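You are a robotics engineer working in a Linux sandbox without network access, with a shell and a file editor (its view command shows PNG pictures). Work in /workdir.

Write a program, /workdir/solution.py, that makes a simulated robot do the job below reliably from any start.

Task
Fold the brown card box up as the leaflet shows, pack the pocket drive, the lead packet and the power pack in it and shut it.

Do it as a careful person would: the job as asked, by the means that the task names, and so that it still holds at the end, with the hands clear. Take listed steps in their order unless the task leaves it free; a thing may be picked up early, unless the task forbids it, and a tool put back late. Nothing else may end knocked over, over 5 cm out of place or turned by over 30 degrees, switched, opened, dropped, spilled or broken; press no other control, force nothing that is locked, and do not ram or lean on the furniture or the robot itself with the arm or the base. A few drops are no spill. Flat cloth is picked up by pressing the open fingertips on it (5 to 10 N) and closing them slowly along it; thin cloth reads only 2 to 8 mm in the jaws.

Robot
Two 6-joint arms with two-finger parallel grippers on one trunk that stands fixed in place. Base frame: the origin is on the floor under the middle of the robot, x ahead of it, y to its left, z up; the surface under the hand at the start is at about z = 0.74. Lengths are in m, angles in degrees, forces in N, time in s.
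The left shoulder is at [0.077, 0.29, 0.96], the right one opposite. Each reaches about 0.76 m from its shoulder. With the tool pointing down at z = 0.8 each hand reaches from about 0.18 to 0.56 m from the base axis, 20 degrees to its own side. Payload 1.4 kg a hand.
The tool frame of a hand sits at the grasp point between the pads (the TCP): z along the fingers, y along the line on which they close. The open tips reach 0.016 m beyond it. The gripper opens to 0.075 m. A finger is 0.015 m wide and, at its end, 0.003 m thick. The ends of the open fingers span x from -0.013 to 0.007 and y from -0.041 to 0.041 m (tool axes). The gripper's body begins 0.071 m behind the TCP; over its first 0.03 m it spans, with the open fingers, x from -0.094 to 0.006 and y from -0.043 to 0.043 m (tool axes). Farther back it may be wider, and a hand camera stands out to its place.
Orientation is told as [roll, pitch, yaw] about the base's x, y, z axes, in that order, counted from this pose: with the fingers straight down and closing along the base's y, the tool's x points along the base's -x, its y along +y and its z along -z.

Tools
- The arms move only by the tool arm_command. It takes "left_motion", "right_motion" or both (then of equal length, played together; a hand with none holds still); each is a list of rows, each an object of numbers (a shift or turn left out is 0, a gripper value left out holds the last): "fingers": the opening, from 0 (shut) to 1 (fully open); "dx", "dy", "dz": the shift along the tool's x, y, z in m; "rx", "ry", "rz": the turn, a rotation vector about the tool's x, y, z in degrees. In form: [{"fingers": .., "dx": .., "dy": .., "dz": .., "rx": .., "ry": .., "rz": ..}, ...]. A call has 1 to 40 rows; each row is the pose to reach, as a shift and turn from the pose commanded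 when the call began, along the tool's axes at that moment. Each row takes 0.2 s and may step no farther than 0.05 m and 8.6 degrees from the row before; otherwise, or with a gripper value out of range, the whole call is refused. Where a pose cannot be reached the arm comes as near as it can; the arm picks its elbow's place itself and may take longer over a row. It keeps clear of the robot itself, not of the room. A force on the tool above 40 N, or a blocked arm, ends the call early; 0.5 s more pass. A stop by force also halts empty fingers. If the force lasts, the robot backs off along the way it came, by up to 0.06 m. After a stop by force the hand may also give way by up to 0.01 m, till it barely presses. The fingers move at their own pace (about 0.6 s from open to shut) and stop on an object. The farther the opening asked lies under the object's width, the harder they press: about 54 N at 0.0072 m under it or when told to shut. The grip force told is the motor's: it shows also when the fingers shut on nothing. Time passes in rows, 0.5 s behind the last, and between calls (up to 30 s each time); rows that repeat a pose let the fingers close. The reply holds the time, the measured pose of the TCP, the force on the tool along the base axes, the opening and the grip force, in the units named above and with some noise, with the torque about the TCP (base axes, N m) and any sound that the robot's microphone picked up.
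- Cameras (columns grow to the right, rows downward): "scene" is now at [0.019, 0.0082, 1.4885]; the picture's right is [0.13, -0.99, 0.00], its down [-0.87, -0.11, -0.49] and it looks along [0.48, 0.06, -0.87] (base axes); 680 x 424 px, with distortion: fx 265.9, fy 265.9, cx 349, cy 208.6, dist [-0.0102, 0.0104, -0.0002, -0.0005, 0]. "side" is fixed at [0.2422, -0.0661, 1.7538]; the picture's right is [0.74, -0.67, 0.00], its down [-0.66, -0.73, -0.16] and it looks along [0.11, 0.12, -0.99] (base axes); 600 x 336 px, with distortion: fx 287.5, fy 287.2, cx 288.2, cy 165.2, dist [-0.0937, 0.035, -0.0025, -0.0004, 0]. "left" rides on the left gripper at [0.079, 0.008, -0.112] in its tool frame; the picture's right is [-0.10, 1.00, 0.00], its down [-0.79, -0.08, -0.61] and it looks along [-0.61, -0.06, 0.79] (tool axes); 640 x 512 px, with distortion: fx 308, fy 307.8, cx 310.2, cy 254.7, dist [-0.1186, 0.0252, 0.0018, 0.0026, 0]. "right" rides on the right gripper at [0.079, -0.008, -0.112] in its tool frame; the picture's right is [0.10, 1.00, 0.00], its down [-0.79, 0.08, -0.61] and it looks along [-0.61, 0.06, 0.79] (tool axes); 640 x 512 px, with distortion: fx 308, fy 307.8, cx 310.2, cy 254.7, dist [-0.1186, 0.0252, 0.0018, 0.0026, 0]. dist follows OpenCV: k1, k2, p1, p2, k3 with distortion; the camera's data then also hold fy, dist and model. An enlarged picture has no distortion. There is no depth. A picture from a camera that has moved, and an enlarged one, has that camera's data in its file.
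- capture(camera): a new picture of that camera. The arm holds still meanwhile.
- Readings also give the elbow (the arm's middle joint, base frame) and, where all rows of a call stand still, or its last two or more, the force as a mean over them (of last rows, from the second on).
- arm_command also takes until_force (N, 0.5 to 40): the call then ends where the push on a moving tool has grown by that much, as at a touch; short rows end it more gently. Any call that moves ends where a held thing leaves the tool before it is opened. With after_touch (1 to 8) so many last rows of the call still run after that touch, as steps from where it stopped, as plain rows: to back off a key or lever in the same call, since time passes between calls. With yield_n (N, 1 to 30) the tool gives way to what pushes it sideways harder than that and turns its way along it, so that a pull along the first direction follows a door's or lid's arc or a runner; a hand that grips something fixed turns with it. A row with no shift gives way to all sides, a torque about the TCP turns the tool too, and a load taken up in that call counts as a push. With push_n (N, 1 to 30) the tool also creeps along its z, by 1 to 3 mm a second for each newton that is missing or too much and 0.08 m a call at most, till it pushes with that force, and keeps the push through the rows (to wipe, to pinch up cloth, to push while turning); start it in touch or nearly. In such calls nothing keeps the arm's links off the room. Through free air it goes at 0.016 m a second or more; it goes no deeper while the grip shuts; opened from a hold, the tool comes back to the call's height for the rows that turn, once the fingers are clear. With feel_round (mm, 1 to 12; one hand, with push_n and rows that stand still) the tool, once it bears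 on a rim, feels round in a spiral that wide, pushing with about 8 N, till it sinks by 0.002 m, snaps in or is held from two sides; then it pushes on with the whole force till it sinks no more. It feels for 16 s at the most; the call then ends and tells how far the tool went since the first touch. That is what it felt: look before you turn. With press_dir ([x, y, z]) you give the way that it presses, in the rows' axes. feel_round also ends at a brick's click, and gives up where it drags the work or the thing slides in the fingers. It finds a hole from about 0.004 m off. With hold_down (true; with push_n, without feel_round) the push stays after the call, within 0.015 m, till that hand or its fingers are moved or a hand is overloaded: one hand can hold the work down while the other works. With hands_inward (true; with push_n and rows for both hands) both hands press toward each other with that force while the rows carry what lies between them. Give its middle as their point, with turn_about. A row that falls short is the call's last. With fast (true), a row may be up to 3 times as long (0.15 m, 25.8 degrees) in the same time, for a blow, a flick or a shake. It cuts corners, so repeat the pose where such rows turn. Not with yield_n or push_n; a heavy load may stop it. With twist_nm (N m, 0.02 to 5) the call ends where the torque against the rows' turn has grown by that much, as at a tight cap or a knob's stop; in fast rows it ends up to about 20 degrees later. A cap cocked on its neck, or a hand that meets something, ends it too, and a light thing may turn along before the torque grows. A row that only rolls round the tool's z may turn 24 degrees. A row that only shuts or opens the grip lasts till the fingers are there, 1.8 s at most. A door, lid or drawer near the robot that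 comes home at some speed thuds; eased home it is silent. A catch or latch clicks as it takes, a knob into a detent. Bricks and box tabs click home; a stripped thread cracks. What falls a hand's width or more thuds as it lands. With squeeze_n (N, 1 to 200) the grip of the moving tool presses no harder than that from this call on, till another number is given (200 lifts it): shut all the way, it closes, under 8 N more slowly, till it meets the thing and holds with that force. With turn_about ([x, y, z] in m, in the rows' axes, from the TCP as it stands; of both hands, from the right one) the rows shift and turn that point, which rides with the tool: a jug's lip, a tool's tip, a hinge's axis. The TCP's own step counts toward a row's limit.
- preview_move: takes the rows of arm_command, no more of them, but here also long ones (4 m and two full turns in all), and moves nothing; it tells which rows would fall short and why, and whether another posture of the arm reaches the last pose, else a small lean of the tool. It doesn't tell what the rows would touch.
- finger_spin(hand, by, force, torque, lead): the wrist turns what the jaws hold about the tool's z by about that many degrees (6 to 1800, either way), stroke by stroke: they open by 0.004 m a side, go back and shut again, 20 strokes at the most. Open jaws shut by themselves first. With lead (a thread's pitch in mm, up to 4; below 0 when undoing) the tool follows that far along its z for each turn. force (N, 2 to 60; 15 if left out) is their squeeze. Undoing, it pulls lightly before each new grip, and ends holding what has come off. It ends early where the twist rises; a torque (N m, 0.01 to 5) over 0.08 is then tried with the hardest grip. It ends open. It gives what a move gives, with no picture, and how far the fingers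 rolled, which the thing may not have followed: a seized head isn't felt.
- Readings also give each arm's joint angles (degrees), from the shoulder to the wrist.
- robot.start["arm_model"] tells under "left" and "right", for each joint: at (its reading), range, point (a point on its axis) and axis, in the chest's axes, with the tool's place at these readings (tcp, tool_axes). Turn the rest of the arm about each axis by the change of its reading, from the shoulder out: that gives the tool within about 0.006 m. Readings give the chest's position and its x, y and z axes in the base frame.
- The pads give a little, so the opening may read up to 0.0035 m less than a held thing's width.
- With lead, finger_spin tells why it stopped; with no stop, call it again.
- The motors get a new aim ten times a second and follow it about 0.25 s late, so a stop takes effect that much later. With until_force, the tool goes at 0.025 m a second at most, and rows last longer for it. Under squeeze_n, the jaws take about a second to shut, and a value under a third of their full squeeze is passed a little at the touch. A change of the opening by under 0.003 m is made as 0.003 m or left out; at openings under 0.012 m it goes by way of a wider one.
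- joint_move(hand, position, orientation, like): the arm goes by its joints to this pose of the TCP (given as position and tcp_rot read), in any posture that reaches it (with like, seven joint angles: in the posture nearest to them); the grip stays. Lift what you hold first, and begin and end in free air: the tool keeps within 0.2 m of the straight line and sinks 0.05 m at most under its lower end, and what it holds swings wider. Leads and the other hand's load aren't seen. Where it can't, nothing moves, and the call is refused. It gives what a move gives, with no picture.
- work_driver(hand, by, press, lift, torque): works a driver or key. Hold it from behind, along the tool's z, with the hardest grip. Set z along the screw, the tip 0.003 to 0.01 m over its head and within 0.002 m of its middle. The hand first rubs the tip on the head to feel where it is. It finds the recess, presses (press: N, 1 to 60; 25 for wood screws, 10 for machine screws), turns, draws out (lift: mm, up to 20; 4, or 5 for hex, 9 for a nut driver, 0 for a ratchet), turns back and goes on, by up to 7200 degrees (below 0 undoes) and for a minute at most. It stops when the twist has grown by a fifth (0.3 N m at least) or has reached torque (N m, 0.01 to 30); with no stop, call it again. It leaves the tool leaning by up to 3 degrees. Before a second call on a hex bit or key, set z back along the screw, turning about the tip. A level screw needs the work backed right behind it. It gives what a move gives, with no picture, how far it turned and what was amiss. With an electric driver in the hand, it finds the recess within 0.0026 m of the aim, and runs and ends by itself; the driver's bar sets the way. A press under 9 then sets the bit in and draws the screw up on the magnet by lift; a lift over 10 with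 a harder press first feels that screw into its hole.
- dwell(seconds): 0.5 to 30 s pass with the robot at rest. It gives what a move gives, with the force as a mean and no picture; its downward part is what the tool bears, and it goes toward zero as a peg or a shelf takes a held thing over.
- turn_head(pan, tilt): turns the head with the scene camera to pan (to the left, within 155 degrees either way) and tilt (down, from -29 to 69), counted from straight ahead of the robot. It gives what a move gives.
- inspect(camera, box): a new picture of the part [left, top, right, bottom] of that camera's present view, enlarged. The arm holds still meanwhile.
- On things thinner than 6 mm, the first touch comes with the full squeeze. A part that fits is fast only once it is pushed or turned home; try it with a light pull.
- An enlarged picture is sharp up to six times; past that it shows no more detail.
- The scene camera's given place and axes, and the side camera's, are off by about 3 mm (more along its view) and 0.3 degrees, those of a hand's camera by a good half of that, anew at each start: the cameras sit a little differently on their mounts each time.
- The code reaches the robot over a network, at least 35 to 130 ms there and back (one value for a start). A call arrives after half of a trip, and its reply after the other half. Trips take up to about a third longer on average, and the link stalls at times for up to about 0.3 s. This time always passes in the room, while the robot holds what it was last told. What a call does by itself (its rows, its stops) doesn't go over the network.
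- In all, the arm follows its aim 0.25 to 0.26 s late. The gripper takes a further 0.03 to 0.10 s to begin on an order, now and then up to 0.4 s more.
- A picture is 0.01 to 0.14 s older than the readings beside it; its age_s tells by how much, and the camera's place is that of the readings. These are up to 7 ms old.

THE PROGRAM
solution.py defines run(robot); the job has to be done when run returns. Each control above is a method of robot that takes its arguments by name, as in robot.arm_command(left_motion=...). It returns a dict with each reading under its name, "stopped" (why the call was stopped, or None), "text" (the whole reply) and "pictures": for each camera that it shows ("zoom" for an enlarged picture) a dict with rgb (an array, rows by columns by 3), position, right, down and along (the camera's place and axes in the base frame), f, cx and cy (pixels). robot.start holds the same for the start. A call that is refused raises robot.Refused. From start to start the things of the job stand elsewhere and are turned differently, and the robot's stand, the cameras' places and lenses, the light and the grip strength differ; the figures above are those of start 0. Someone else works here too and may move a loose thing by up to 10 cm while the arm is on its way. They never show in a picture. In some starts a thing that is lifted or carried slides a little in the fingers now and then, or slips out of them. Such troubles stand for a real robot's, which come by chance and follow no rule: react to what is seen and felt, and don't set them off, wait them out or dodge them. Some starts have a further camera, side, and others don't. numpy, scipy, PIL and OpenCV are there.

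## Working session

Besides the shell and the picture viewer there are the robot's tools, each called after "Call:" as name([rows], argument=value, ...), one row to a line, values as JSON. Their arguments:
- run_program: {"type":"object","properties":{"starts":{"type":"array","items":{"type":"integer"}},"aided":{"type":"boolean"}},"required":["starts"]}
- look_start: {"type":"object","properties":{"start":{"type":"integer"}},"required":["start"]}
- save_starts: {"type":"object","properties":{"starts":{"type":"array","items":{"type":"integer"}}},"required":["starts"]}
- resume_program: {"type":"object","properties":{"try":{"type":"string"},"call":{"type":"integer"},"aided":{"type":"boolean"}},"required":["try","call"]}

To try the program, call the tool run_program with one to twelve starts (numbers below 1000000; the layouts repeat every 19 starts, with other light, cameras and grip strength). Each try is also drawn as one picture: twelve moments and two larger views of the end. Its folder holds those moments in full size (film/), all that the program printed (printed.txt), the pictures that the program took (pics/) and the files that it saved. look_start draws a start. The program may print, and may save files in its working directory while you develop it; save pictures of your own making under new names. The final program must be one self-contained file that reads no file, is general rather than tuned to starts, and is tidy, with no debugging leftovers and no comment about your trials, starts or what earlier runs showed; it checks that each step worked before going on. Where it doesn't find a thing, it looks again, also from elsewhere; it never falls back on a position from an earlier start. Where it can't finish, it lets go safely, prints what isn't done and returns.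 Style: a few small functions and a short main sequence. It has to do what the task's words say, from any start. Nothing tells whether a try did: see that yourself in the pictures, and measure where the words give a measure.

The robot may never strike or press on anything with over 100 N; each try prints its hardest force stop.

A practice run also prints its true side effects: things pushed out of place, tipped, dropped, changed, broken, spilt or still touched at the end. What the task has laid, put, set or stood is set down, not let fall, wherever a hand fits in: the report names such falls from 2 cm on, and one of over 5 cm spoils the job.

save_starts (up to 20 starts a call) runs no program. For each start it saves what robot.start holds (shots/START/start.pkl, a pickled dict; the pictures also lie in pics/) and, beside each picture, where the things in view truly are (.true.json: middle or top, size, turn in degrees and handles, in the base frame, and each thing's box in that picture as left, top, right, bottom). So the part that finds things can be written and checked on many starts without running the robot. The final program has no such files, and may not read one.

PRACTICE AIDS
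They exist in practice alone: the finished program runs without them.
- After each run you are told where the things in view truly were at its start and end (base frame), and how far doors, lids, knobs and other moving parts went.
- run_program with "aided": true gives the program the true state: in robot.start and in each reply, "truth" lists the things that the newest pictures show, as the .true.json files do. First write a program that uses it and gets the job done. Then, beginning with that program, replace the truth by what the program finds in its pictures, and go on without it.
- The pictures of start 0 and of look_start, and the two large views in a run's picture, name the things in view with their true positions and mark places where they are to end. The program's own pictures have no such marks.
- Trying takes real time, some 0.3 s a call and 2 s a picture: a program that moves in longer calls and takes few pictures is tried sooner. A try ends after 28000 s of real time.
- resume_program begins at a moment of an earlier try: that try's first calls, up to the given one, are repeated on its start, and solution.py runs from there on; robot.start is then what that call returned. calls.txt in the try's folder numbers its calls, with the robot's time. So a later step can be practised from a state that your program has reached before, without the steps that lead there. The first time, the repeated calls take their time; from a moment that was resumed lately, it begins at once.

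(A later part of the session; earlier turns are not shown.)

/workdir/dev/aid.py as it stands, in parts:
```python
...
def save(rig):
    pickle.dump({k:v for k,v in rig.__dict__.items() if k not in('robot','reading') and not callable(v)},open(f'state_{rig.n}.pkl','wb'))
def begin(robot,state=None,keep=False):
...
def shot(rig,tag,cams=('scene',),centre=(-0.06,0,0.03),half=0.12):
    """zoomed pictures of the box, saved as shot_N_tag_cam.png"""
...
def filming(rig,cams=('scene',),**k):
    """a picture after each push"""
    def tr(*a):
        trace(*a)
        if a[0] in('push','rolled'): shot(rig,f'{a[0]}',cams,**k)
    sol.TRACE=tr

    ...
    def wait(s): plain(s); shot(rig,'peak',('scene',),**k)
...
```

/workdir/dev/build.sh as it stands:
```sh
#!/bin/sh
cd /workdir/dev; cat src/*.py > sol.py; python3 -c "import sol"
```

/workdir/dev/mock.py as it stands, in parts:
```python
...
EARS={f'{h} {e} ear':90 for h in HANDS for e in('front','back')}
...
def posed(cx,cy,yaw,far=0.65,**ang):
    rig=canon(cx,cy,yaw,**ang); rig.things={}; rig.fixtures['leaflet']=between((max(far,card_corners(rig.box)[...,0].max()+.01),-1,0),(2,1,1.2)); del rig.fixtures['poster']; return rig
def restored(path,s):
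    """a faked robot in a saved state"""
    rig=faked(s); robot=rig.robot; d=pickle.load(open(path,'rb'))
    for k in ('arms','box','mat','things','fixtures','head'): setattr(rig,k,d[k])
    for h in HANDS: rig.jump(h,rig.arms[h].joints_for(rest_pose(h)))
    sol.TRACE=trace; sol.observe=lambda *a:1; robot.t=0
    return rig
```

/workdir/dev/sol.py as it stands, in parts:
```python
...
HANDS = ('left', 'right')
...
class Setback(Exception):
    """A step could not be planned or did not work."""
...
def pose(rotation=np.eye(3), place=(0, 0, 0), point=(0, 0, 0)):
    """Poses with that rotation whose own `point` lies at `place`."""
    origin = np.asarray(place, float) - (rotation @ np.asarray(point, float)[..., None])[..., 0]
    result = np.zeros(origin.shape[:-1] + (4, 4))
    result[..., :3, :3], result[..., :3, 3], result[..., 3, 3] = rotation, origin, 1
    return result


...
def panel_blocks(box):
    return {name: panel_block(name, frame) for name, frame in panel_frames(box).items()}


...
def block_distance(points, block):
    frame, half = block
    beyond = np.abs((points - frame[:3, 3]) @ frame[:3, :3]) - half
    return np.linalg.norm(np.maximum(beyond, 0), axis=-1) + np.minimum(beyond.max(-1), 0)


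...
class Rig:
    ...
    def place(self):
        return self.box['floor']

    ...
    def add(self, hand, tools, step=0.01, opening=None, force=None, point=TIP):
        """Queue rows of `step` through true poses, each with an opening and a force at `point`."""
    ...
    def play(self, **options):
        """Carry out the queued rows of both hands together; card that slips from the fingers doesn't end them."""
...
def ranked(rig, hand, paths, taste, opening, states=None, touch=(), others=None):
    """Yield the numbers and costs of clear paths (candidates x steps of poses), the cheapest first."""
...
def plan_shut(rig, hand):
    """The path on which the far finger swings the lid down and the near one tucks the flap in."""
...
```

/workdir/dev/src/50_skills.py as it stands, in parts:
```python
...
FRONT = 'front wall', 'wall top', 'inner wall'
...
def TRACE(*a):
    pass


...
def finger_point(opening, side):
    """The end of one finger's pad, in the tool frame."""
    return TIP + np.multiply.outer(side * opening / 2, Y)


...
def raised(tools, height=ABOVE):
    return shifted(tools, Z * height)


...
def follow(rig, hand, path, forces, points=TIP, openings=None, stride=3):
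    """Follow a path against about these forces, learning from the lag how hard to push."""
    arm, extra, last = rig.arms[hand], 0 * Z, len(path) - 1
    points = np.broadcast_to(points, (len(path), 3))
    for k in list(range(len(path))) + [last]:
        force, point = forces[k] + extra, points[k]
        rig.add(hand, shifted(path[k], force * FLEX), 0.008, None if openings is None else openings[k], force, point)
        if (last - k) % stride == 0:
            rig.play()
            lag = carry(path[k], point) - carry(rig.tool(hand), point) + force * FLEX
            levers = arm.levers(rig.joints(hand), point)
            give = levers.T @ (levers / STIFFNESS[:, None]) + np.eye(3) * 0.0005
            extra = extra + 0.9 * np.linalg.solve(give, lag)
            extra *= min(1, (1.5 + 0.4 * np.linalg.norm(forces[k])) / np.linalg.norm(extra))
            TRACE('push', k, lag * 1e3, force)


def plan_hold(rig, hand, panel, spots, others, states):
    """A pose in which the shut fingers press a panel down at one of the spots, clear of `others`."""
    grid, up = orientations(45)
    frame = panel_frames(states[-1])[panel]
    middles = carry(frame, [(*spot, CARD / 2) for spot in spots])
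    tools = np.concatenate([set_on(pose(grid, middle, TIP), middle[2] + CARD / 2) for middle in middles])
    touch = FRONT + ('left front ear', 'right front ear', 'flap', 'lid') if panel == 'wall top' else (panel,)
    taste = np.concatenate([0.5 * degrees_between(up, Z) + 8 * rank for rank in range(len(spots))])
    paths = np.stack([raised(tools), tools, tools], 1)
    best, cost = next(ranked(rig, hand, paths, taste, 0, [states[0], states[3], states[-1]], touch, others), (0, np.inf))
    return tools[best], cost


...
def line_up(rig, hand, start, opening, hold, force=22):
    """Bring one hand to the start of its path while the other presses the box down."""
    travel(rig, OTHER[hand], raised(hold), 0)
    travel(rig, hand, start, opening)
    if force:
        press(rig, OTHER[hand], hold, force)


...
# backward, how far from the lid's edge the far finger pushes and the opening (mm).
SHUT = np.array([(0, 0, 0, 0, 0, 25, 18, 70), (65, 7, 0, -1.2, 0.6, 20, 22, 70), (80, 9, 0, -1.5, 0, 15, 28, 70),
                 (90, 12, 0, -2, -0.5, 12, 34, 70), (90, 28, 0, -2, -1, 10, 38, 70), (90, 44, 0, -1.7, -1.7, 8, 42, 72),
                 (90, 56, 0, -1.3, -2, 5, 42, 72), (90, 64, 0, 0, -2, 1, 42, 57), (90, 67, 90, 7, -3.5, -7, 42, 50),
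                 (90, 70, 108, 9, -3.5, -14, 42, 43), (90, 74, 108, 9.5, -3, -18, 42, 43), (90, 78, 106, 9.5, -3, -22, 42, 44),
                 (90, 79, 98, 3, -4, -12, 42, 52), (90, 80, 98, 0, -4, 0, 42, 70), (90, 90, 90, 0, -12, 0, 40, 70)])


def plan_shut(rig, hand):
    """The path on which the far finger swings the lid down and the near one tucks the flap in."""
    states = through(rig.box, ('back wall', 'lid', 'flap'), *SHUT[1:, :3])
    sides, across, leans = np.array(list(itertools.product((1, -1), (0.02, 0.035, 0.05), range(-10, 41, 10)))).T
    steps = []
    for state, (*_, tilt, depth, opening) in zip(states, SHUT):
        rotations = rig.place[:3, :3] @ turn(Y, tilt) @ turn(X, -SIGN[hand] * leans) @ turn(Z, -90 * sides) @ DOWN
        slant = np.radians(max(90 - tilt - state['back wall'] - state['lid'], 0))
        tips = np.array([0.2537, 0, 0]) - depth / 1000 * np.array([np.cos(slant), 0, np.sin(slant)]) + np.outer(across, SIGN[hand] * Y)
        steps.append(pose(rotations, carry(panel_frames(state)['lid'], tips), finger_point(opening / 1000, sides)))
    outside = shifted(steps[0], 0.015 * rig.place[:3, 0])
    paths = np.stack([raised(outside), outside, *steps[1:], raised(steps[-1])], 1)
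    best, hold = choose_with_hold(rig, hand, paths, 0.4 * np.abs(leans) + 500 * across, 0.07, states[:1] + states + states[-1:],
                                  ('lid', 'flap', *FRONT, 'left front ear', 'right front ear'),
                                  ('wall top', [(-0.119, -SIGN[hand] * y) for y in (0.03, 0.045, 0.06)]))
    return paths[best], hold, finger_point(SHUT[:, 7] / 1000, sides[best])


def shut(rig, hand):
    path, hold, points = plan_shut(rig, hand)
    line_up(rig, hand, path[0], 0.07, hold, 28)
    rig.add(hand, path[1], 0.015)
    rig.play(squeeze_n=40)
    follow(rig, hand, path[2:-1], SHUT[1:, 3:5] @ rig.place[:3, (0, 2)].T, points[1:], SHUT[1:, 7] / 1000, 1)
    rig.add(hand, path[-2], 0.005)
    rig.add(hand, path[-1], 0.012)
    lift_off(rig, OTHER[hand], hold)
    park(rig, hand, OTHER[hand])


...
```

```bash
cd /workdir; ls runs/044_start2 runs/044_start2/pics runs/044_start2/film | head -120; cat runs/044_start2/printed.txt | tail -60; tail -45 runs/044_start2/calls.txt | cut -c1-220
```

```text
runs/044_start2:
calls.txt
film
film.png
pics
printed.txt
shot_274_peak_scene.png
shot_289_peak_scene.png
shot_296_push_scene.png
shot_298_push_scene.png
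shot_300_push_scene.png
shot_302_push_scene.png
shot_304_push_scene.png
shot_306_push_scene.png
shot_309_push_scene.png
shot_311_push_scene.png
shot_313_push_scene.png
shot_315_push_scene.png
shot_317_push_scene.png
shot_319_push_scene.png
shot_321_push_scene.png
solution.py
state_278.pkl
state_283.pkl
state_293.pkl
state_322.pkl
view_0276.pkl
view_0277.pkl
view_0278.pkl
view_0281.pkl
view_0282.pkl
view_0283.pkl
view_0291.pkl
view_0292.pkl
view_0293.pkl

runs/044_start2/film:
00_574s.png
01_574s.png
02_605s.png
03_605s.png
04_605s.png
05_605s.png
06_641s.png
07_641s.png
08_641s.png
09_641s.png
10_674s.png
11_674s.png

runs/044_start2/pics:
325_zoom.json
325_zoom.png
331_zoom.json
331_zoom.png
333_zoom.json
333_zoom.png
334_zoom.json
334_zoom.png
335_zoom.json
335_zoom.png
339_zoom.json
339_zoom.png
340_zoom.json
340_zoom.png
341_zoom.json
341_zoom.png
347_zoom.json
347_zoom.png
350_zoom.json
350_zoom.png
351_zoom.json
351_zoom.png
352_zoom.json
352_zoom.png
355_zoom.json
355_zoom.png
357_zoom.json
357_zoom.png
359_zoom.json
359_zoom.png
361_zoom.json
361_zoom.png
363_zoom.json
363_zoom.png
365_zoom.json
365_zoom.png
368_zoom.json
368_zoom.png
370_zoom.json
370_zoom.png
372_zoom.json
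372_zoom.png
374_zoom.json
374_zoom.png
376_zoom.json
376_zoom.png
378_zoom.json
378_zoom.png
380_zoom.json
380_zoom.png
  plan l flap 54 up 51,40 cam -62,79 tip 270,50,3 | up 0,0 cam 37,93 tip 170,0,2
274 peak: TRUE bw=16 flap=120 lbe=90 ls=89 lw=89 rbe=84 rs=90 rw=86 box [ 1.5 -7.9] 2 (0.762, 16)
278 SEEN 0.78 bw=15 flap=69 fw=87 iw=96 lbe=90 lfe=98 ls=90 lw=93 rbe=87 rfe=95 rs=90 rw=82 wt=87 at [ 287.4 -123.9] 53.6 TRUE wt=84 lw=89 lfe=90
  plan r rs 5 up -17,-1 cam -98,0 tip 31,-97,21 | False
283 SEEN 0.85 bw=15 flap=68 fw=88 iw=95 lbe=89 lfe=97 ls=90 lw=93 rbe=86 rfe=96 rs=87 rw=82 wt=84 at [384.1 -51.7] 53.9 TRUE lw=89
  plan l lid 30 up 20,55 cam 0,83 tip 252,40,38 | up -69,-12 cam -71,-6 tip 0,0,5
289 peak: TRUE bw=91 flap=69 fw=89 iw=95 lbe=90 ls=89 lw=89 lid=10 rbe=90 rs=90 wt=84 box [ 2.1 -3.3] 0
293 SEEN 0.81 bw=38 flap=69 fw=89 iw=99 lbe=92 lfe=96 ls=91 lw=94 rbe=87 rfe=96 rs=86 rw=82 wt=81 at [383.7 -51.9] 53.9 TRUE lw=89 iw=95
  plan l lid 48 up 30,50 cam -17,87 tip 96,20,161 | up -20,-55 cam -63,71 tip -73,-45,48
   push 0 [ 1.   2.6 -0.6] [-0.7 -1.   0.6]
296 push: TRUE bw=66 flap=69 fw=89 iw=95 lbe=90 lw=89 lid=3 rbe=88 rs=90 rw=86 wt=84 box [-5.  -5.2] -1
   push 1 [2.1 2.  0.9] [-0.7 -0.6 -0. ]
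298 push: TRUE bw=81 flap=69 fw=89 iw=95 lbe=90 lw=89 lid=5 rbe=89 rs=90 rw=86 wt=84 box [-5.  -5.2] -1
   push 2 [ 1.   0.1 -1.5] [-0.8 -0.3  0.2]
300 push: TRUE bw=90 flap=69 fw=89 iw=95 lbe=90 lw=89 lid=7 rbe=90 rs=90 rw=86 wt=84 box [-5.  -5.2] -1
   push 3 [-2.7 -3.4 -0.8] [-0.2 -0.6 -1.7]
302 push: TRUE bw=91 flap=69 fw=89 iw=95 ls=89 lw=89 lid=20 rbe=90 rs=90 rw=86 wt=84 box [-5.  -5.2] -1
   push 4 [ 0.1  0.  -1. ] [-0.4 -1.3 -3. ]
304 push: TRUE bw=91 flap=69 fw=89 iw=95 ls=89 lw=89 lid=40 rbe=90 rs=90 rw=86 wt=84 box [-5.  -5.2] -1
   push 5 [-4.1 -6.4 -3.1] [ 0.1 -1.1 -4.2]
306 push: TRUE bw=91 flap=74 fw=89 iw=95 ls=89 lw=89 lid=48 rbe=90 rs=89 rw=86 wt=84 box [-5.  -5.2] -1
stop stopped in row 2 (left hand): the held thing left the tool; the commanded pose is now the measured one [[0.1, 0.0, 2.4], [1.7, 0.9, 1.3]]
   push 6 [-4.1 -7.1 -3.8] [ 0.3 -0.9 -4.3]
309 push: TRUE bw=86 flap=107 fw=89 iw=95 lbe=90 ls=89 lw=89 lid=61 rs=89 rw=86 wt=84 box [-4.4 -6. ] 0
   push 7 [ -9.  -13.1  -7. ] [ 4.2  4.6 -5.5]
311 push: TRUE bw=82 flap=121 fw=89 iw=95 lbe=89 ls=89 lw=89 lid=66 rs=89 rw=86 wt=84 box [-4.4 -6. ] 0
   push 8 [-10.8 -14.6  -9.9] [ 4.5  4.6 -7.2]
313 push: TRUE bw=82 flap=133 fw=89 iw=95 lbe=89 ls=89 lw=89 lid=66 rs=89 rw=86 wt=84 box [-4.4 -6. ] 0
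   push 9 [-12.8 -16.8 -14.4] [ 4.2  4.5 -7.1]
315 push: TRUE bw=82 flap=133 fw=89 iw=95 lbe=89 ls=89 lw=89 lid=66 rs=89 rw=86 wt=84 box [-4.4 -6. ] 0
   push 10 [-14.7 -18.6 -20.1] [ 4.   4.6 -7.2]
317 push: TRUE bw=82 flap=130 fw=89 iw=95 lbe=89 ls=89 lw=89 lid=66 rs=89 rw=86 wt=84 box [-4.4 -6. ] 0
   push 11 [-17.9 -21.7 -17.2] [ 0.2 -0.4 -8.4]
319 push: TRUE bw=82 flap=122 fw=89 iw=95 lbe=89 ls=89 lw=89 lid=66 rs=89 rw=86 wt=84 box [-4.4 -6. ] 0
   push 12 [-21.4 -25.2 -18.4] [-1.3 -1.9 -6.6]
321 push: TRUE bw=81 flap=94 fw=89 iw=95 lbe=89 ls=89 lw=89 lid=65 rs=89 rw=86 wt=84 box [-4.4 -6. ] 0
stop stopped in row 4 (left hand): the force on the tool passed its limit at 53 N (the readings are from after the stop); the commanded pose is now the measured one [[-3.2, 1.6, 9.2], [-0.2, 0.1, -0.7]]
SETBACK a hand was stopped: stopped in row 4 (left hand): the force on the tool passed its limit at 53 N (the readings are from after the stop); the commanded pose is now the measured one
278 599.6 s inspect
279 604.9 s arm_command
280 612.9 s arm_command
281 612.9 s inspect
282 613.0 s inspect
283 613.1 s inspect
284 625.7 s arm_command
285 627.2 s arm_command
286 632.0 s arm_command
287 632.8 s arm_command
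288 635.3 s dwell
289 635.4 s inspect
290 640.8 s arm_command
291 640.8 s inspect
292 640.9 s inspect
293 641.0 s inspect
294 649.9 s arm_command
295 653.4 s arm_command
296 653.5 s inspect
297 655.2 s arm_command
298 655.3 s inspect
299 656.9 s arm_command
300 656.9 s inspect
301 658.3 s arm_command
302 658.3 s inspect
303 659.7 s arm_command
304 659.7 s inspect
305 661.5 s arm_command
306 661.6 s inspect
307 663.5 s arm_command
308 664.6 s arm_command
309 664.7 s inspect
310 666.1 s arm_command
311 666.1 s inspect
312 667.1 s arm_command
313 667.1 s inspect
314 668.1 s arm_command
315 668.1 s inspect
316 669.1 s arm_command
317 669.2 s inspect
318 671.1 s arm_command
319 671.1 s inspect
320 672.8 s arm_command
321 672.9 s inspect
322 674.3 s arm_command
```

```bash
cd /workdir; cat dev/mock.py; cat dev/sheet.py; cat /tmp/t11.py /tmp/t12.py
```

```text
"""offline planning checks"""
import sys; sys.path.insert(0,'/workdir/dev')
from aid import *
import json
def layout(s):
    st=pickle.load(open(f'/workdir/shots/{s}/start.pkl','rb')); t=json.load(open(f'/workdir/shots/{s}/pics/000_scene.true.json')); t=t if isinstance(t,list) else t['things']
    rig=Rig(type('R',(),{'start':st})); place,_,rig.things,_=truth({'truth':t}); rig.box=flat_box(place)
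    C=card_corners(rig.box); fence_mat(rig,C[...,0].min(),max(C[...,0].max()+0.01,0.64),place[1,3]-0.255,place[1,3]+0.255)
    return rig
def attempt(f,*a,**k):
    try: return f'{f(*a,**k)[0]:4.0f}'
    except Setback: return '   -'
def blame(rig,hand,path,opening,states,touch=()):
    """worst obstacle at each step of a path"""
    slack,balls=rig.arms[hand].balls(path,opening); out=[]
    margin=np.r_[np.clip(0.002-(hand_balls(0)[:,2]-TIP[2])*0.16,0,0.02),[0.025]*6]
    for k in range(len(path)):
        blocks={**rig.fixtures,**rig.things,**panel_blocks(states[min(k,len(states)-1)])}; w=(-9,)
        for n,b in blocks.items():
            d=1-(block_distance(balls[k,:,:3],b)-balls[k,:,3])/margin
            if n in touch: d[:FINGER_BALLS]=0
            elif n=='table' or n in PANELS and abs(b[0][2,3]-TABLE)<CARD: d[:FINGER_BALLS]-=0.003/margin[:FINGER_BALLS]
            if d.max()>w[0]: w=(d.max(),SH(str(n)),d.argmax()-FINGER_BALLS)
        out.append(f'{w[0]:.1f}:{w[1]}#{w[2]}' if w[0]>0 else '.')
    return f'slack {slack.min():.0f} '+' '.join(out)
class Fake:
    """a robot that goes exactly where it is told; counts time"""
    def __init__(s,start):
        s.start=start; s.t=0; s.T={h:pose(Rotation.from_euler('xyz',start[f'{h}_tcp_rot'],degrees=True).as_matrix()@DOWN,start[f'{h}_position']) for h in HANDS}; s.w={h:.075 for h in HANDS}; s.log=[]
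    def reply(s):
        r={'text':'','stopped':None,'t':s.t}
        for h in HANDS: r[f'{h}_position']=s.T[h][:3,3]; r[f'{h}_tcp_rot']=Rotation.from_matrix(s.T[h][:3,:3]@DOWN).as_euler('xyz',degrees=True); r[f'{h}_width']=s.w[h]; r[f'{h}_contact_force']=[0,0,0]
        return r
    def dwell(s,seconds): s.t+=seconds+.6; return s.reply()
    def joint_move(s,hand,position,orientation,**k):
        s.T[hand]=pose(Rotation.from_euler('xyz',orientation,degrees=True).as_matrix()@DOWN,position); s.t+=1; return s.reply()
    def arm_command(s,**k):
        ns=set()
        for h in HANDS:
            rows=k.get(f'{h}_motion')
            if rows is None: continue
            ns.add(len(rows)); P=np.eye(4)
            for r in rows:
                Q=twist([r['dx'],r['dy'],r['dz'],*np.radians([r['rx'],r['ry'],r['rz']])]); m=mismatch(Q,P); P=Q
                assert np.linalg.norm(m[:3])<=.05 and np.degrees(np.linalg.norm(m[3:]))<=8.6 and 0<=r['fingers']<=1,m
            s.T[h]=s.T[h]@P; s.w[h]=rows[-1]['fingers']*.075
        assert len(ns)==1 and 0<min(ns)<=40,ns
        s.t+=.2*min(ns)+.6; return s.reply()
def faked(s):
    rig=layout(s); rig.robot=Fake(rig.robot.start)
    for h in HANDS: rig.jump(h,rig.arms[h].joints_for(rest_pose(h)))
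    return rig
def canon(cx,cy,yaw=0,**ang):
    rig=faked(0); rig.box={**flat_box(flat_pose(cx,cy,yaw)),**ang}; fence_mat(rig,cx-0.17,max(cx+0.3,0.64),cy-0.255,cy+0.255)
    for n,(u,v) in {'pocket drive':(-0.02,-0.25),'lead packet':(0.12,-0.25),'power pack':(0.05,0.25)}.items():
        rig.things[n]=flat_pose(cx+u,cy+v,0,TABLE+rig.things[n][1][2]),rig.things[n][1]
    rig.robot.t=0; sol.TRACE=trace
    return rig
def go(f,rig,*a,**k):
    t=rig.robot.t; t0=time.time()
    try: f(rig,*a,**k); print(f'      sim {rig.robot.t-t:.0f}s cpu {time.time()-t0:.1f}')
    except Setback as e: print('  SETBACK',e)
EARS={f'{h} {e} ear':90 for h in HANDS for e in('front','back')}
def cost(f,rig,*a,**k):
    """planning only"""
    class Done(Exception): pass
    def tr(*x):
        if x[0]=='plan': raise Done(x[4],x)
    sol.TRACE=tr
    try: f(rig,*a,**k); return '  ok'
    except Done as e: return f'{e.args[0]:4.0f}'
    except Setback: return '   -'
def posed(cx,cy,yaw,far=0.65,**ang):
    rig=canon(cx,cy,yaw,**ang); rig.things={}; rig.fixtures['leaflet']=between((max(far,card_corners(rig.box)[...,0].max()+.01),-1,0),(2,1,1.2)); del rig.fixtures['poster']; return rig
def restored(path,s):
    """a faked robot in a saved state"""
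    rig=faked(s); robot=rig.robot; d=pickle.load(open(path,'rb'))
    for k in ('arms','box','mat','things','fixtures','head'): setattr(rig,k,d[k])
    for h in HANDS: rig.jump(h,rig.arms[h].joints_for(rest_pose(h)))
    sol.TRACE=trace; sol.observe=lambda *a:1; robot.t=0
    return rig
import sys,cv2,numpy as np,glob
# sheet.py out cols scale [x0 y0 x1 y1|-] files...
out,cols,sc=sys.argv[1],int(sys.argv[2]),float(sys.argv[3]); crop=sys.argv[4]; fs=sys.argv[5:]
ims=[]
for f in fs:
    im=cv2.imread(f)
    if crop!='-': a,b,c,d=map(int,crop.split(',')); im=im[b:d,a:c]
    im=cv2.resize(im,None,fx=sc,fy=sc,interpolation=cv2.INTER_CUBIC if sc>1 else cv2.INTER_AREA)
    im=((im/255.)**0.8*255).astype(np.uint8); cv2.putText(im,f.split('/')[-1][:-4],(3,14),0,0.5,(0,255,255),1); ims.append(im)
H,W=max(i.shape[0] for i in ims),max(i.shape[1] for i in ims)
ims=[cv2.copyMakeBorder(i,0,H-i.shape[0],0,W-i.shape[1],0) for i in ims]
while len(ims)%cols: ims.append(np.zeros_like(ims[0]))
cv2.imwrite(out,np.vstack([np.hstack(ims[i:i+cols]) for i in range(0,len(ims),cols)]))
import sys; sys.path.insert(0,'/workdir/dev')
from mock import *
TRAY={**EARS,**dict.fromkeys(FRONT+('left side','right side'),90),'back wall':42,'left wing':88,'right wing':88,'flap':71}
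for yaw in map(float,sys.argv[1].split(',')):
    out=[]
    for x,y in ((0.29,-0.08),(0.29,0),(0.34,-0.08),(0.34,0),(0.39,-0.04)):
        out.append(' '.join(cost(shut,posed(x,y,yaw,**TRAY),h) for h in HANDS))
    print(yaw,' | '.join(out),flush=True)
import sys; sys.path.insert(0,'/workdir/dev')
from mock import *
TRAY={**EARS,**dict.fromkeys(FRONT+('left side','right side'),90),'back wall':42,'left wing':88,'right wing':88,'flap':71}
plain=sol.choose_with_hold
def spy(rig,hand,paths,taste,opening,states,touch,held,others=None):
    for i,c in itertools.islice(ranked(rig,hand,paths,taste,opening,states,touch,others),5):
        tool,extra=plan_hold(rig,OTHER[hand],*held,swept(rig,hand,paths[i],opening),states)
        print(f'{c:.0f}+{extra:.0f}',describe(rig,paths[i,10]),'|',describe(rig,tool),blame(rig,hand,paths[i],opening,states,touch))
    raise Setback('x')
sol.choose_with_hold=spy
for x,y,yaw in ((0.29,-0.1,52),(0.39,-0.04,55),(0.34,-0.04,40)):
    print(x,y,yaw); go(shut,posed(x,y,yaw,**TRAY),'left')
```

```bash
cd /workdir/runs/044_start2; python ../../dev/sheet.py /tmp/s.png 3 0.8 - shot_302* shot_304* shot_306* shot_309* shot_311* shot_313*
```

```text
(no output)
```

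View /tmp/s.png

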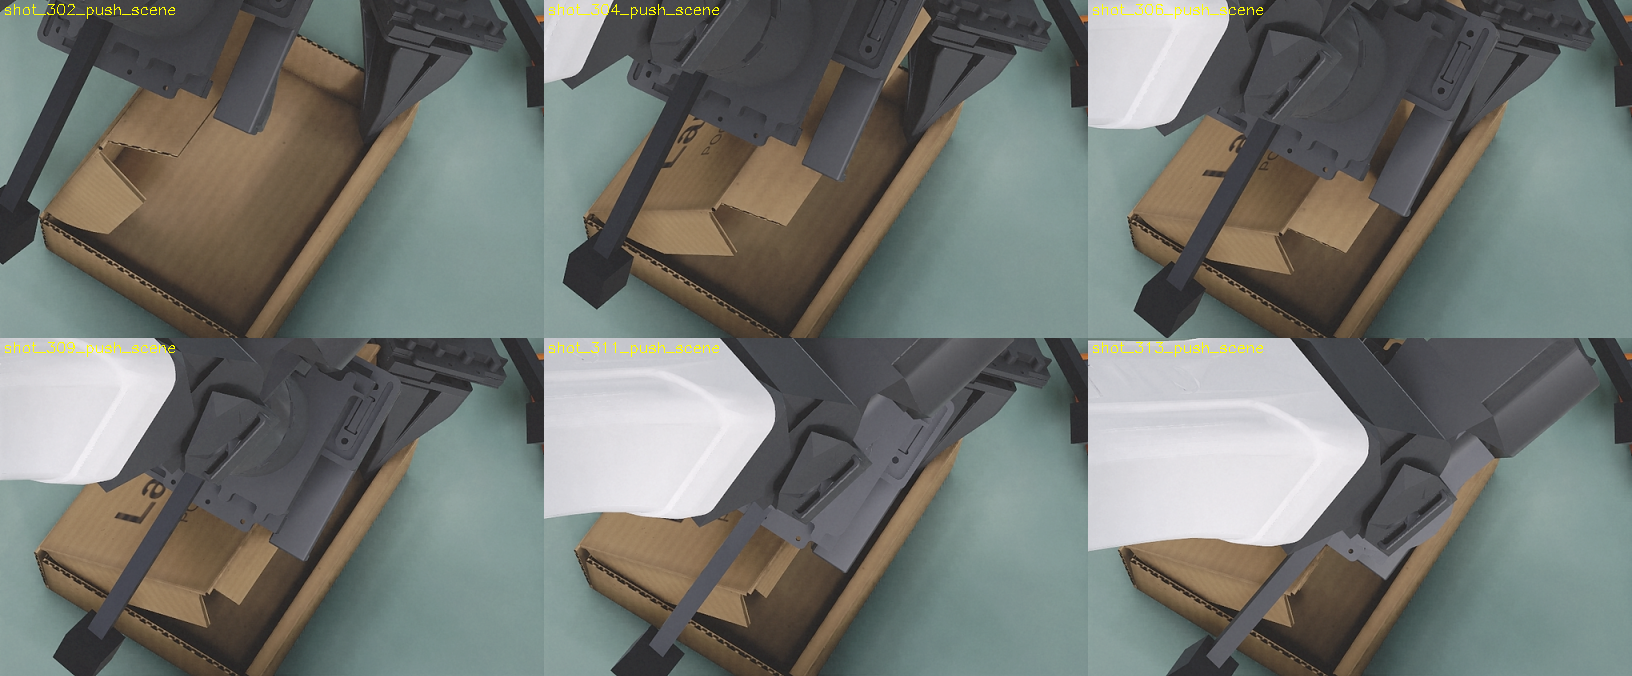

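```bash
cd /workdir; cat > /tmp/t13.py <<'E'
import sys; sys.path.insert(0,'/workdir/dev')
from mock import *
rig=restored('/workdir/runs/044_start2/state_293.pkl',2)
path,hold,points=plan_shut(rig,'left')
balls=rig.arms['right'].balls(hold,0)[1]
for du in (0,-0.005):
  for lid in range(30,91,6):
    box={**rig.box,'floor':rig.place@pose(place=(du,du,0)),'back wall':91,'lid':lid}
    B=panel_blocks(box)
    print(du,lid,{n:round(1e3*(block_distance(balls[:,:3],B[n])-balls[:,3]).min(),1) for n in ('flap','lid','right wing')})
E
python /tmp/t13.py; cat shots/0/pics/000_scene.true.json | head -c 1500
```

```text
  plan l lid 48 up 30,50 cam -17,87 tip 96,20,161 | up -20,-55 cam -63,71 tip -73,-45,48
0 30 {'flap': np.float64(22.9), 'lid': np.float64(42.1), 'right wing': np.float64(12.1)}
0 36 {'flap': np.float64(7.0), 'lid': np.float64(31.6), 'right wing': np.float64(-0.4)}
0 42 {'flap': np.float64(-7.7), 'lid': np.float64(18.7), 'right wing': np.float64(-8.4)}
0 48 {'flap': np.float64(-6.8), 'lid': np.float64(4.8), 'right wing': np.float64(-5.0)}
0 54 {'flap': np.float64(-10.0), 'lid': np.float64(-6.4), 'right wing': np.float64(-7.5)}
0 60 {'flap': np.float64(-10.0), 'lid': np.float64(-3.5), 'right wing': np.float64(-12.4)}
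0 66 {'flap': np.float64(-12.5), 'lid': np.float64(-6.2), 'right wing': np.float64(-10.5)}
0 72 {'flap': np.float64(-6.7), 'lid': np.float64(-8.4), 'right wing': np.float64(-8.2)}
0 78 {'flap': np.float64(-6.5), 'lid': np.float64(-4.7), 'right wing': np.float64(-3.2)}
0 84 {'flap': np.float64(-2.6), 'lid': np.float64(-3.1), 'right wing': np.float64(4.2)}
0 90 {'flap': np.float64(6.4), 'lid': np.float64(5.6), 'right wing': np.float64(16.4)}
-0.005 30 {'flap': np.float64(19.3), 'lid': np.float64(36.2), 'right wing': np.float64(5.5)}
-0.005 36 {'flap': np.float64(3.3), 'lid': np.float64(25.6), 'right wing': np.float64(-5.0)}
-0.005 42 {'flap': np.float64(-12.3), 'lid': np.float64(14.3), 'right wing': np.float64(-12.0)}
-0.005 48 {'flap': np.float64(-9.1), 'lid': np.float64(0.2), 'right wing': np.float64(-9.6)}
-0.005 54 {'flap': np.float64(-13.2), 'lid': np.float64(-12.9), 'right wing': np.float64(-8.5)}
-0.005 60 {'flap': np.float64(-12.4), 'lid': np.float64(-3.8), 'right wing': np.float64(-8.6)}
-0.005 66 {'flap': np.float64(-9.2), 'lid': np.float64(-11.0), 'right wing': np.float64(-10.5)}
-0.005 72 {'flap': np.float64(-9.3), 'lid': np.float64(-9.3), 'right wing': np.float64(-7.9)}
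-0.005 78 {'flap': np.float64(-6.3), 'lid': np.float64(-6.5), 'right wing': np.float64(-5.4)}
-0.005 84 {'flap': np.float64(-3.6), 'lid': np.float64(-3.4), 'right wing': np.float64(1.7)}
-0.005 90 {'flap': np.float64(4.1), 'lid': np.float64(3.1), 'right wing': np.float64(15.3)}
{"time_s": 0.0, "things": [{"name": "brown card box", "centre": [0.368, 0.021, 0.741], "size": [0.193, 0.148, 0.003], "yaw": -106.0, "tilt": 0, "foot_top_z": [0.74, 0.743], "box": [320, 197, 396, 260]}, {"name": "pocket drive", "centre": [0.368, -0.213, 0.748], "size": [0.098, 0.054, 0.017], "yaw": 147.0, "tilt": 0, "foot_top_z": [0.74, 0.757], "box": [420, 219, 452, 252]}, {"name": "brown card box inside", "top": [0.37, 0.02, 0.743], "size": [0.166, 0.111], "yaw": -106.0}, {"name": "lead packet", "centre": [0.513, -0.221, 0.751], "size": [0.1, 0.042, 0.022], "yaw": 63.0, "tilt": 0, "foot_top_z": [0.74, 0.762], "box": [420, 180, 456, 208]}, {"name": "power pack", "centre": [0.315, 0.229, 0.753], "size": [0.06, 0.042, 0.026], "yaw": -51.0, "tilt": 0, "foot_top_z": [0.74, 0.766], "box": [275, 228, 300, 245]}, {"name": "brown card box left front ear", "centre": [0.307, 0.161, 0.741], "handles": [[0.284, 0.159, 0.741]], "moves": "turns", "axis": [0.28, 0.96, 0.0], "pivot": [0.333, 0.155, 0.741], "now": -0.0, "shut_open": [90.0, 0.0], "box": [303, 230, 319, 251]}, {"name": "brown card box front wall", "centre": [0.276, 0.047, 0.741], "moves": "turns", "axis": [0.28, 0.96, 0.0], "pivot": [0.297, 0.041, 0.741], "now": -0.0, "shut_open": [90.0, 0.0], "box": [313, 236, 380, 275]}, {"name": "brown card box wall top", "centre": [0.252, 0.054, 0.741], "moves": "turns", "axis": [0.28, 0.96, 0.0], "pivot": [0.256, 0.053, 0.741], "now": -0.0, "shut_open": [90.0, 0.0], "box": [313, 249, 374,
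```

```bash
cd /workdir
python - <<'E'
import re
p='dev/src/50_skills.py'; s=open(p).read()
s=s.replace("""    touch = FRONT + ('left front ear', 'right front ear', 'flap', 'lid') if panel == 'wall top' else (panel,)
""","""    touch = FRONT + ('left front ear', 'right front ear') if panel == 'wall top' else (panel,)
""")
s=s.replace("""    paths = np.stack([raised(tools), tools, tools], 1)
    best, cost = next(ranked(rig, hand, paths, taste, 0, [states[0], states[3], states[-1]], touch, others), (0, np.inf))
""","""    states = states[:1] + states[3:]
    paths = np.stack([raised(tools)] + [tools] * (len(states) - 1), 1)
    best, cost = next(ranked(rig, hand, paths, taste, 0, states, touch, others), (0, np.inf))
""")
a=s.index("SHUT = np.array("); b=s.index("def plan_shut")
s=s[:a]+"""SHUT = np.array([(0, 0, 0, 0, 0, 25, 18, 70), (65, 7, 0, -1.2, 0.6, 20, 22, 70), (80, 9, 0, -1.5, 0, 15, 28, 70),
                 (90, 12, 0, -2, -0.5, 12, 34, 70), (90, 28, 0, -2, -1, 10, 38, 74), (90, 44, 0, -1.7, -1.7, 8, 40, 74),
                 (90, 58, 0, -1.5, -2, 0, 42, 74), (90, 70, 0, -1.3, -2.2, -14, 42, 74), (90, 70, 90, 2, -2, -15, 42, 52),
                 (90, 70, 110, 1.5, -2, -16, 42, 41), (90, 75, 108, 1, -2.5, -19, 42, 42), (90, 79, 106, 1, -3, -21, 42, 43),
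                 (90, 80, 98, 0, -5, -12, 42, 52), (90, 81, 98, 0, -6, 0, 42, 70), (90, 90, 90, 0, -10, 0, 40, 70)])


"""+s[b:]
s=s.replace("for y in (0.03, 0.045, 0.06)]))\n    return paths[best], hold, finger_point(SHUT","for y in (0.086, 0.075, 0.05)]))\n    return paths[best], hold, finger_point(SHUT")
s=s.replace("0.4 * np.abs(leans) + 500 * across, 0.07,","0.4 * np.abs(leans) + 500 * across, 0.074,").replace("(0.02, 0.035, 0.05), range(-10, 41, 10)","(0, 0.02, 0.04), range(-10, 41, 10)")
open(p,'w').write(s)
E
sh dev/build.sh; cat > /tmp/t11.py <<'E'
import sys; sys.path.insert(0,'/workdir/dev')
from mock import *
TRAY={**EARS,**dict.fromkeys(FRONT+('left side','right side'),90),'wall top':85,'inner wall':95,'back wall':42,'left wing':88,'right wing':88,'flap':71}
for yaw in map(float,sys.argv[1].split(',')):
    out=[]
    for x,y in ((0.34,-0.08),(0.34,0),(0.39,-0.1),(0.39,-0.04),(0.39,0.02),(0.44,-0.04)):
        out.append(' '.join(cost(shut,posed(x,y,yaw,**TRAY),h) for h in HANDS[:1]))
    print(yaw,' | '.join(out),flush=True)
E
time (python /tmp/t11.py 20,40,60 & python /tmp/t11.py 75,90,105; wait)
```

```text
20.0    - |   76 |    - |    - |    - |    -
40.0   66 |   66 |   40 |   40 |   40 |   69
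75.0    - |   75 |   95 |   83 |   79 |    -
90.0    - |   78 |    - |    - |    - |    -
105.0    - |    - |    - |    - |    - |    -
60.0   51 |   63 |   59 |   55 |   50 |   70
real	0m15.070s
user	0m27.908s
sys	0m0.726s
```

```bash
cd /workdir; python - <<'E'
p='dev/src/50_skills.py'; s=open(p).read()
s=s.replace("""            TRACE('push', k, lag * 1e3, force)
""","""            TRACE('push', k, lag @ rig.place[:3, :3] * 1e3, force @ rig.place[:3, :3], rig.reading[f'{hand}_width'] * 1e3)
            if np.linalg.norm(lag) > 0.02:
                raise Setback(f'something blocks the {hand} hand')
""")
s=s.replace("""    line_up(rig, hand, path[0], 0.07, hold, 28)
    rig.add(hand, path[1], 0.015)
    rig.play(squeeze_n=40)
""","""    line_up(rig, hand, path[0], 0.07, hold, 25)
    rig.add(hand, path[1], 0.015)
    rig.play(squeeze_n=40)
    TRACE('push', 'held')
""")
open(p,'w').write(s)
E
sh dev/build.sh; cat > solution.py <<'E'
import sys; sys.path.insert(0,'/workdir/dev')
from aid import *
import aid
def run(robot):
    rig=begin(robot,'/workdir/runs/044_start2/state_293.pkl',keep=True)
    try:
        shot(rig,'before',('scene',),centre=(0.0,0,0.04),half=0.13)
        filming(rig,('scene','right'),centre=(-0.04,0,0.05),half=0.08); aid.VERBOSE=True
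        shut(rig,'left')
        shot(rig,'end',('scene','left','right'),centre=(0.0,0,0.04),half=0.13)
        rig.wait(20); shot(rig,'later',('scene',),centre=(0.0,0,0.04),half=0.13)
    except Setback as e: print('SETBACK',e); save(rig)
E
```

```text
(no output)
```

Call:
resume_program(try="044_start2", call=293, aided=true)

```text
start 2: the program ran to its end; ended at 706 s after 57 calls; force stops 0; side effects: none; picture: runs/045_start2/film.png
truly, at the start (base frame, m): brown card box middle [0.31, -0.031, 0.741], turned -88.0 degrees; pocket drive middle [0.456, -0.272, 0.748], turned -26.0 degrees; brown card box inside top [0.312, -0.031, 0.743], turned -88.0 degrees; lead packet middle [0.261, -0.271, 0.751], turned -156.0 degrees; power pack middle [0.306, 0.197, 0.753], turned 28.0 degrees; brown card box left side middle [0.307, 0.087, 0.741], turned to 0.0 degrees (shut 90.0, open 0.0); brown card box left front ear middle [0.209, 0.084, 0.741], turned to -0.0 degrees (shut 90.0, open 0.0); brown card box front wall middle [0.214, -0.034, 0.741], turned to -0.0 degrees (shut 90.0, open 0.0); brown card box wall top middle [0.19, -0.034, 0.741], turned to -0.0 degrees (shut 90.0, open 0.0); brown card box inner wall middle [0.165, -0.035, 0.741], turned to 0.0 degrees (shut 90.0, open 0.0); brown card box right side middle [0.314, -0.149, 0.741], turned to 0.0 degrees (shut 90.0, open 0.0); brown card box left back ear middle [0.402, 0.09, 0.741], turned to 0.0 degrees (shut 90.0, open 0.0); brown card box right back ear middle [0.409, -0.146, 0.741], turned to 0.0 degrees (shut 90.0, open 0.0); brown card box back wall middle [0.406, -0.028, 0.741], turned to -0.0 degrees (shut 90.0, open 0.0); brown card box right front ear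 middle [0.216, -0.152, 0.741], turned to -0.0 degrees (shut 90.0, open 0.0); brown card box right lid wing middle [0.502, -0.134, 0.741], turned to 0.0 degrees (shut 90.0, open 0.0)
truly, at the end (base frame, m): brown card box middle [0.375, -0.058, 0.742], turned -29.0 degrees; pocket drive middle [0.448, -0.294, 0.748], turned 0.0 degrees; brown card box inside top [0.376, -0.056, 0.743], turned -29.0 degrees; lead packet middle [0.294, -0.296, 0.751], turned 180.0 degrees; power pack middle [0.306, 0.197, 0.753], turned 28.0 degrees; brown card box wall top middle [0.341, -0.12, 0.785], turned to 84.2 degrees (shut 90.0, open 0.0); blue usb lead middle [0.355, 0.265, 0.743]; red usb lead middle [0.355, 0.307, 0.743]; blue usb plug middle [0.2, 0.278, 0.744], turned -90.0 degrees; red usb plug middle [0.2, 0.32, 0.744], turned -90.0 degrees; brown card box front wall middle [0.339, -0.123, 0.763], turned to 89.3 degrees (shut 90.0, open 0.0); brown card box inner wall middle [0.343, -0.117, 0.764], turned to 94.8 degrees (shut 90.0, open 0.0); brown card box lid flap middle [0.345, -0.113, 0.765], turned to 86.0 degrees (shut 90.0, open 0.0); usb hub middle [0.273, 0.45, 0.764], turned -90.0 degrees; drive bank middle [0.412, 0.45, 0.785], turned -90.0 degrees; brown card box left front ear middle [0.28, -0.087, 0.763], turned to 89.5 degrees (shut 90.0, open 0.0)
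truly, parts that move: brown card box left side turns from 90 (shut) to 0 (open) degrees: 0 at the start, 0 to 89.4 on the way, 89.4 at the end; brown card box left front ear turns from 90 (shut) to 0 (open) degrees: -0 at the start, -0 to 89.6 on the way, 89.5 at the end; brown card box front wall turns from 90 (shut) to 0 (open) degrees: -0 at the start, -0 to 89.4 on the way, 89.3 at the end; brown card box wall top turns from 90 (shut) to 0 (open) degrees: -0 at the start, -0 to 84.2 on the way, 84.2 at the end; brown card box inner wall turns from 90 (shut) to 0 (open) degrees: 0 at the start, 0 to 94.9 on the way, 94.8 at the end; brown card box right side turns from 90 (shut) to 0 (open) degrees: 0 at the start, 0 to 89.6 on the way, 89.5 at the end; brown card box left back ear turns from 90 (shut) to 0 (open) degrees: 0 at the start, 0 to 91.8 on the way, 91.8 at the end; brown card box right back ear turns from 90 (shut) to 0 (open) degrees: 0 at the start, 0 to 90.1 on the way, 90.1 at the end
0 [ 3.8  2.7 -1.9] [-1.2 -0.   0.6] 70.5
301 push: TRUE bw=68 flap=69 fw=89 iw=95 lw=89 lid=3 rbe=88 rfe=90 rs=90 rw=86 wt=84 box [ 2.5 -3.5] 0 (0.743, 1)
   push 1 [-1.5 -0.2  1.4] [-0.6  0.7 -0. ] 70.5
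304 push: TRUE bw=81 flap=69 fw=89 iw=95 lw=89 lid=5 rbe=89 rfe=90 rs=90 rw=86 wt=84 box [ 2.5 -3.5] 0 (0.743, 1)
   push 2 [ 0.3 -1.8 -0.6] [-1.4  1.2  0.4] 70.5
307 push: TRUE bw=91 flap=69 fw=89 iw=95 lw=89 lid=9 rbe=90 rfe=90 rs=90 rw=86 wt=84 box [ 2.5 -3.5] 0 (0.743, 1)
   push 3 [-0.3 -1.5 -0.4] [-1.4  0.1 -1.3] 74.7
310 push: TRUE bw=91 flap=69 fw=89 iw=95 lw=89 lid=26 rbe=90 rfe=90 rs=90 rw=86 wt=84 box [ 2.5 -3.5] 0 (0.743, 1)
   push 4 [ 0.1 -0.7  0.7] [-1.1 -0.7 -3. ] 74.4
313 push: TRUE bw=91 flap=69 fw=89 iw=95 ls=89 lw=89 lid=43 rfe=90 rs=90 rw=86 wt=84 box [ 2.5 -3.5] 0 (0.742, 1)
   push 5 [ 2.  -1.4  2.8] [-0.9 -0.8 -3.1] 74.4
316 push: TRUE bw=91 flap=69 fw=89 iw=95 ls=89 lw=89 lid=60 rfe=90 rs=90 rw=87 wt=84 box [ 2.5 -3.5] 1
   push 6 [ 1.4 -0.1  0.1] [-0.3 -0.3 -1.9] 74.7
319 push: TRUE bw=91 flap=69 fw=89 iw=95 ls=89 lw=89 lid=71 rfe=90 rs=90 rw=87 wt=84 box [ 2.5 -3.5] 1
   push 7 [-2.1 -0.1  0.7] [ 3.3 -0.6 -1.9] 52.2
322 push: TRUE bw=85 flap=90 fw=89 iw=95 ls=89 lw=89 lid=78 rfe=90 rs=90 rw=87 wt=84 box [ 2.5 -3.5] 0
   push 8 [-0.3  0.9  0.8] [ 2.2 -0.1 -1.1] 41.1
325 push: TRUE bw=85 flap=107 fw=89 iw=95 ls=89 lw=89 lid=78 rfe=90 rs=90 rw=87 wt=84 box [ 3.6 -5.1] 0
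   push 9 [-1.   0.8 -1.6] [ 1.4  0.7 -0.7] 41.1
328 push: TRUE bw=86 flap=106 fw=89 iw=95 ls=89 lw=89 lid=80 rfe=90 rs=90 rw=87 wt=84 box [ 3.6 -5.1] -1
   push 10 [-0.   0.6 -0.7] [ 1.2  0.6 -1.8] 41.4
331 push: TRUE bw=86 flap=104 fw=89 iw=95 ls=89 lw=89 lid=84 rfe=90 rs=90 rw=87 wt=84 box [ 3.6 -5.1] -1
   push 11 [-3.7 -1.5  2.7] [ 0.2  0.7 -4. ] 52.2
334 push: TRUE bw=86 flap=90 fw=89 iw=95 ls=89 lw=89 lid=87 rfe=90 rs=90 rw=87 wt=84 box [ 3.6 -5.1] -1
   push 12 [-4.  -7.6  5.1] [-0.9  1.6 -3.1] 70.2
337 push: TRUE bw=88 flap=91 fw=89 iw=95 ls=89 lw=89 lid=87 rfe=90 rs=90 rw=87 wt=84 box [-9.2  4. ] 7
   push 13 [-3.9 -8.9 -1.5] [-1.4  0.7 -6.4] 69.6
340 push: TRUE bw=90 flap=90 fw=89 iw=95 ls=89 lw=89 lid=90 rfe=90 rs=90 rw=87 wt=84 box [-9.8  4.8] 7 (0.743, 1)
   push 13 [-1.9 -7.9 -1.3] [ -1.5  -3.6 -11.2] 69.6
343 push: TRUE bw=91 flap=88 fw=89 iw=95 ls=89 lw=89 lid=92 rfe=90 rs=90 rw=88 wt=84 box [-9.8  4.8] 7 (0.745, 3)
348 end: TRUE flap=86 fw=89 iw=95 lid=94 wt=84 box [-10.    3.4] 7
350 later: TRUE flap=86 fw=89 iw=95 lfe=90 wt=84 box [-10.    3.4] 7
```

```bash
cd /workdir/runs/045_start2; head -8 printed.txt; python ../../dev/sheet.py /tmp/s.png 4 0.62 - shot_319* shot_322* shot_325* shot_328* shot_331* shot_334* shot_337* shot_340* shot_346* shot_347* shot_348* shot_350*
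```

```text
294 before: TRUE flap=69 fw=89 iw=95 lw=89 wt=84 box [ 2.5 -3.5] 0
  plan l lid 51 up 26,64 cam -22,77 tip 96,0,161 | up -20,-55 cam 85,31 tip -73,-86,48
   push held
298 push: TRUE bw=39 flap=69 fw=89 iw=95 lw=89 rbe=85 rfe=90 rs=90 rw=86 wt=84 box [ 2.5 -3.5] 0
   push 0 [ 3.8  2.7 -1.9] [-1.2 -0.   0.6] 70.5
301 push: TRUE bw=68 flap=69 fw=89 iw=95 lw=89 lid=3 rbe=88 rfe=90 rs=90 rw=86 wt=84 box [ 2.5 -3.5] 0 (0.743, 1)
   push 1 [-1.5 -0.2  1.4] [-0.6  0.7 -0. ] 70.5
304 push: TRUE bw=81 flap=69 fw=89 iw=95 lw=89 lid=5 rbe=89 rfe=90 rs=90 rw=86 wt=84 box [ 2.5 -3.5] 0 (0.743, 1)
```

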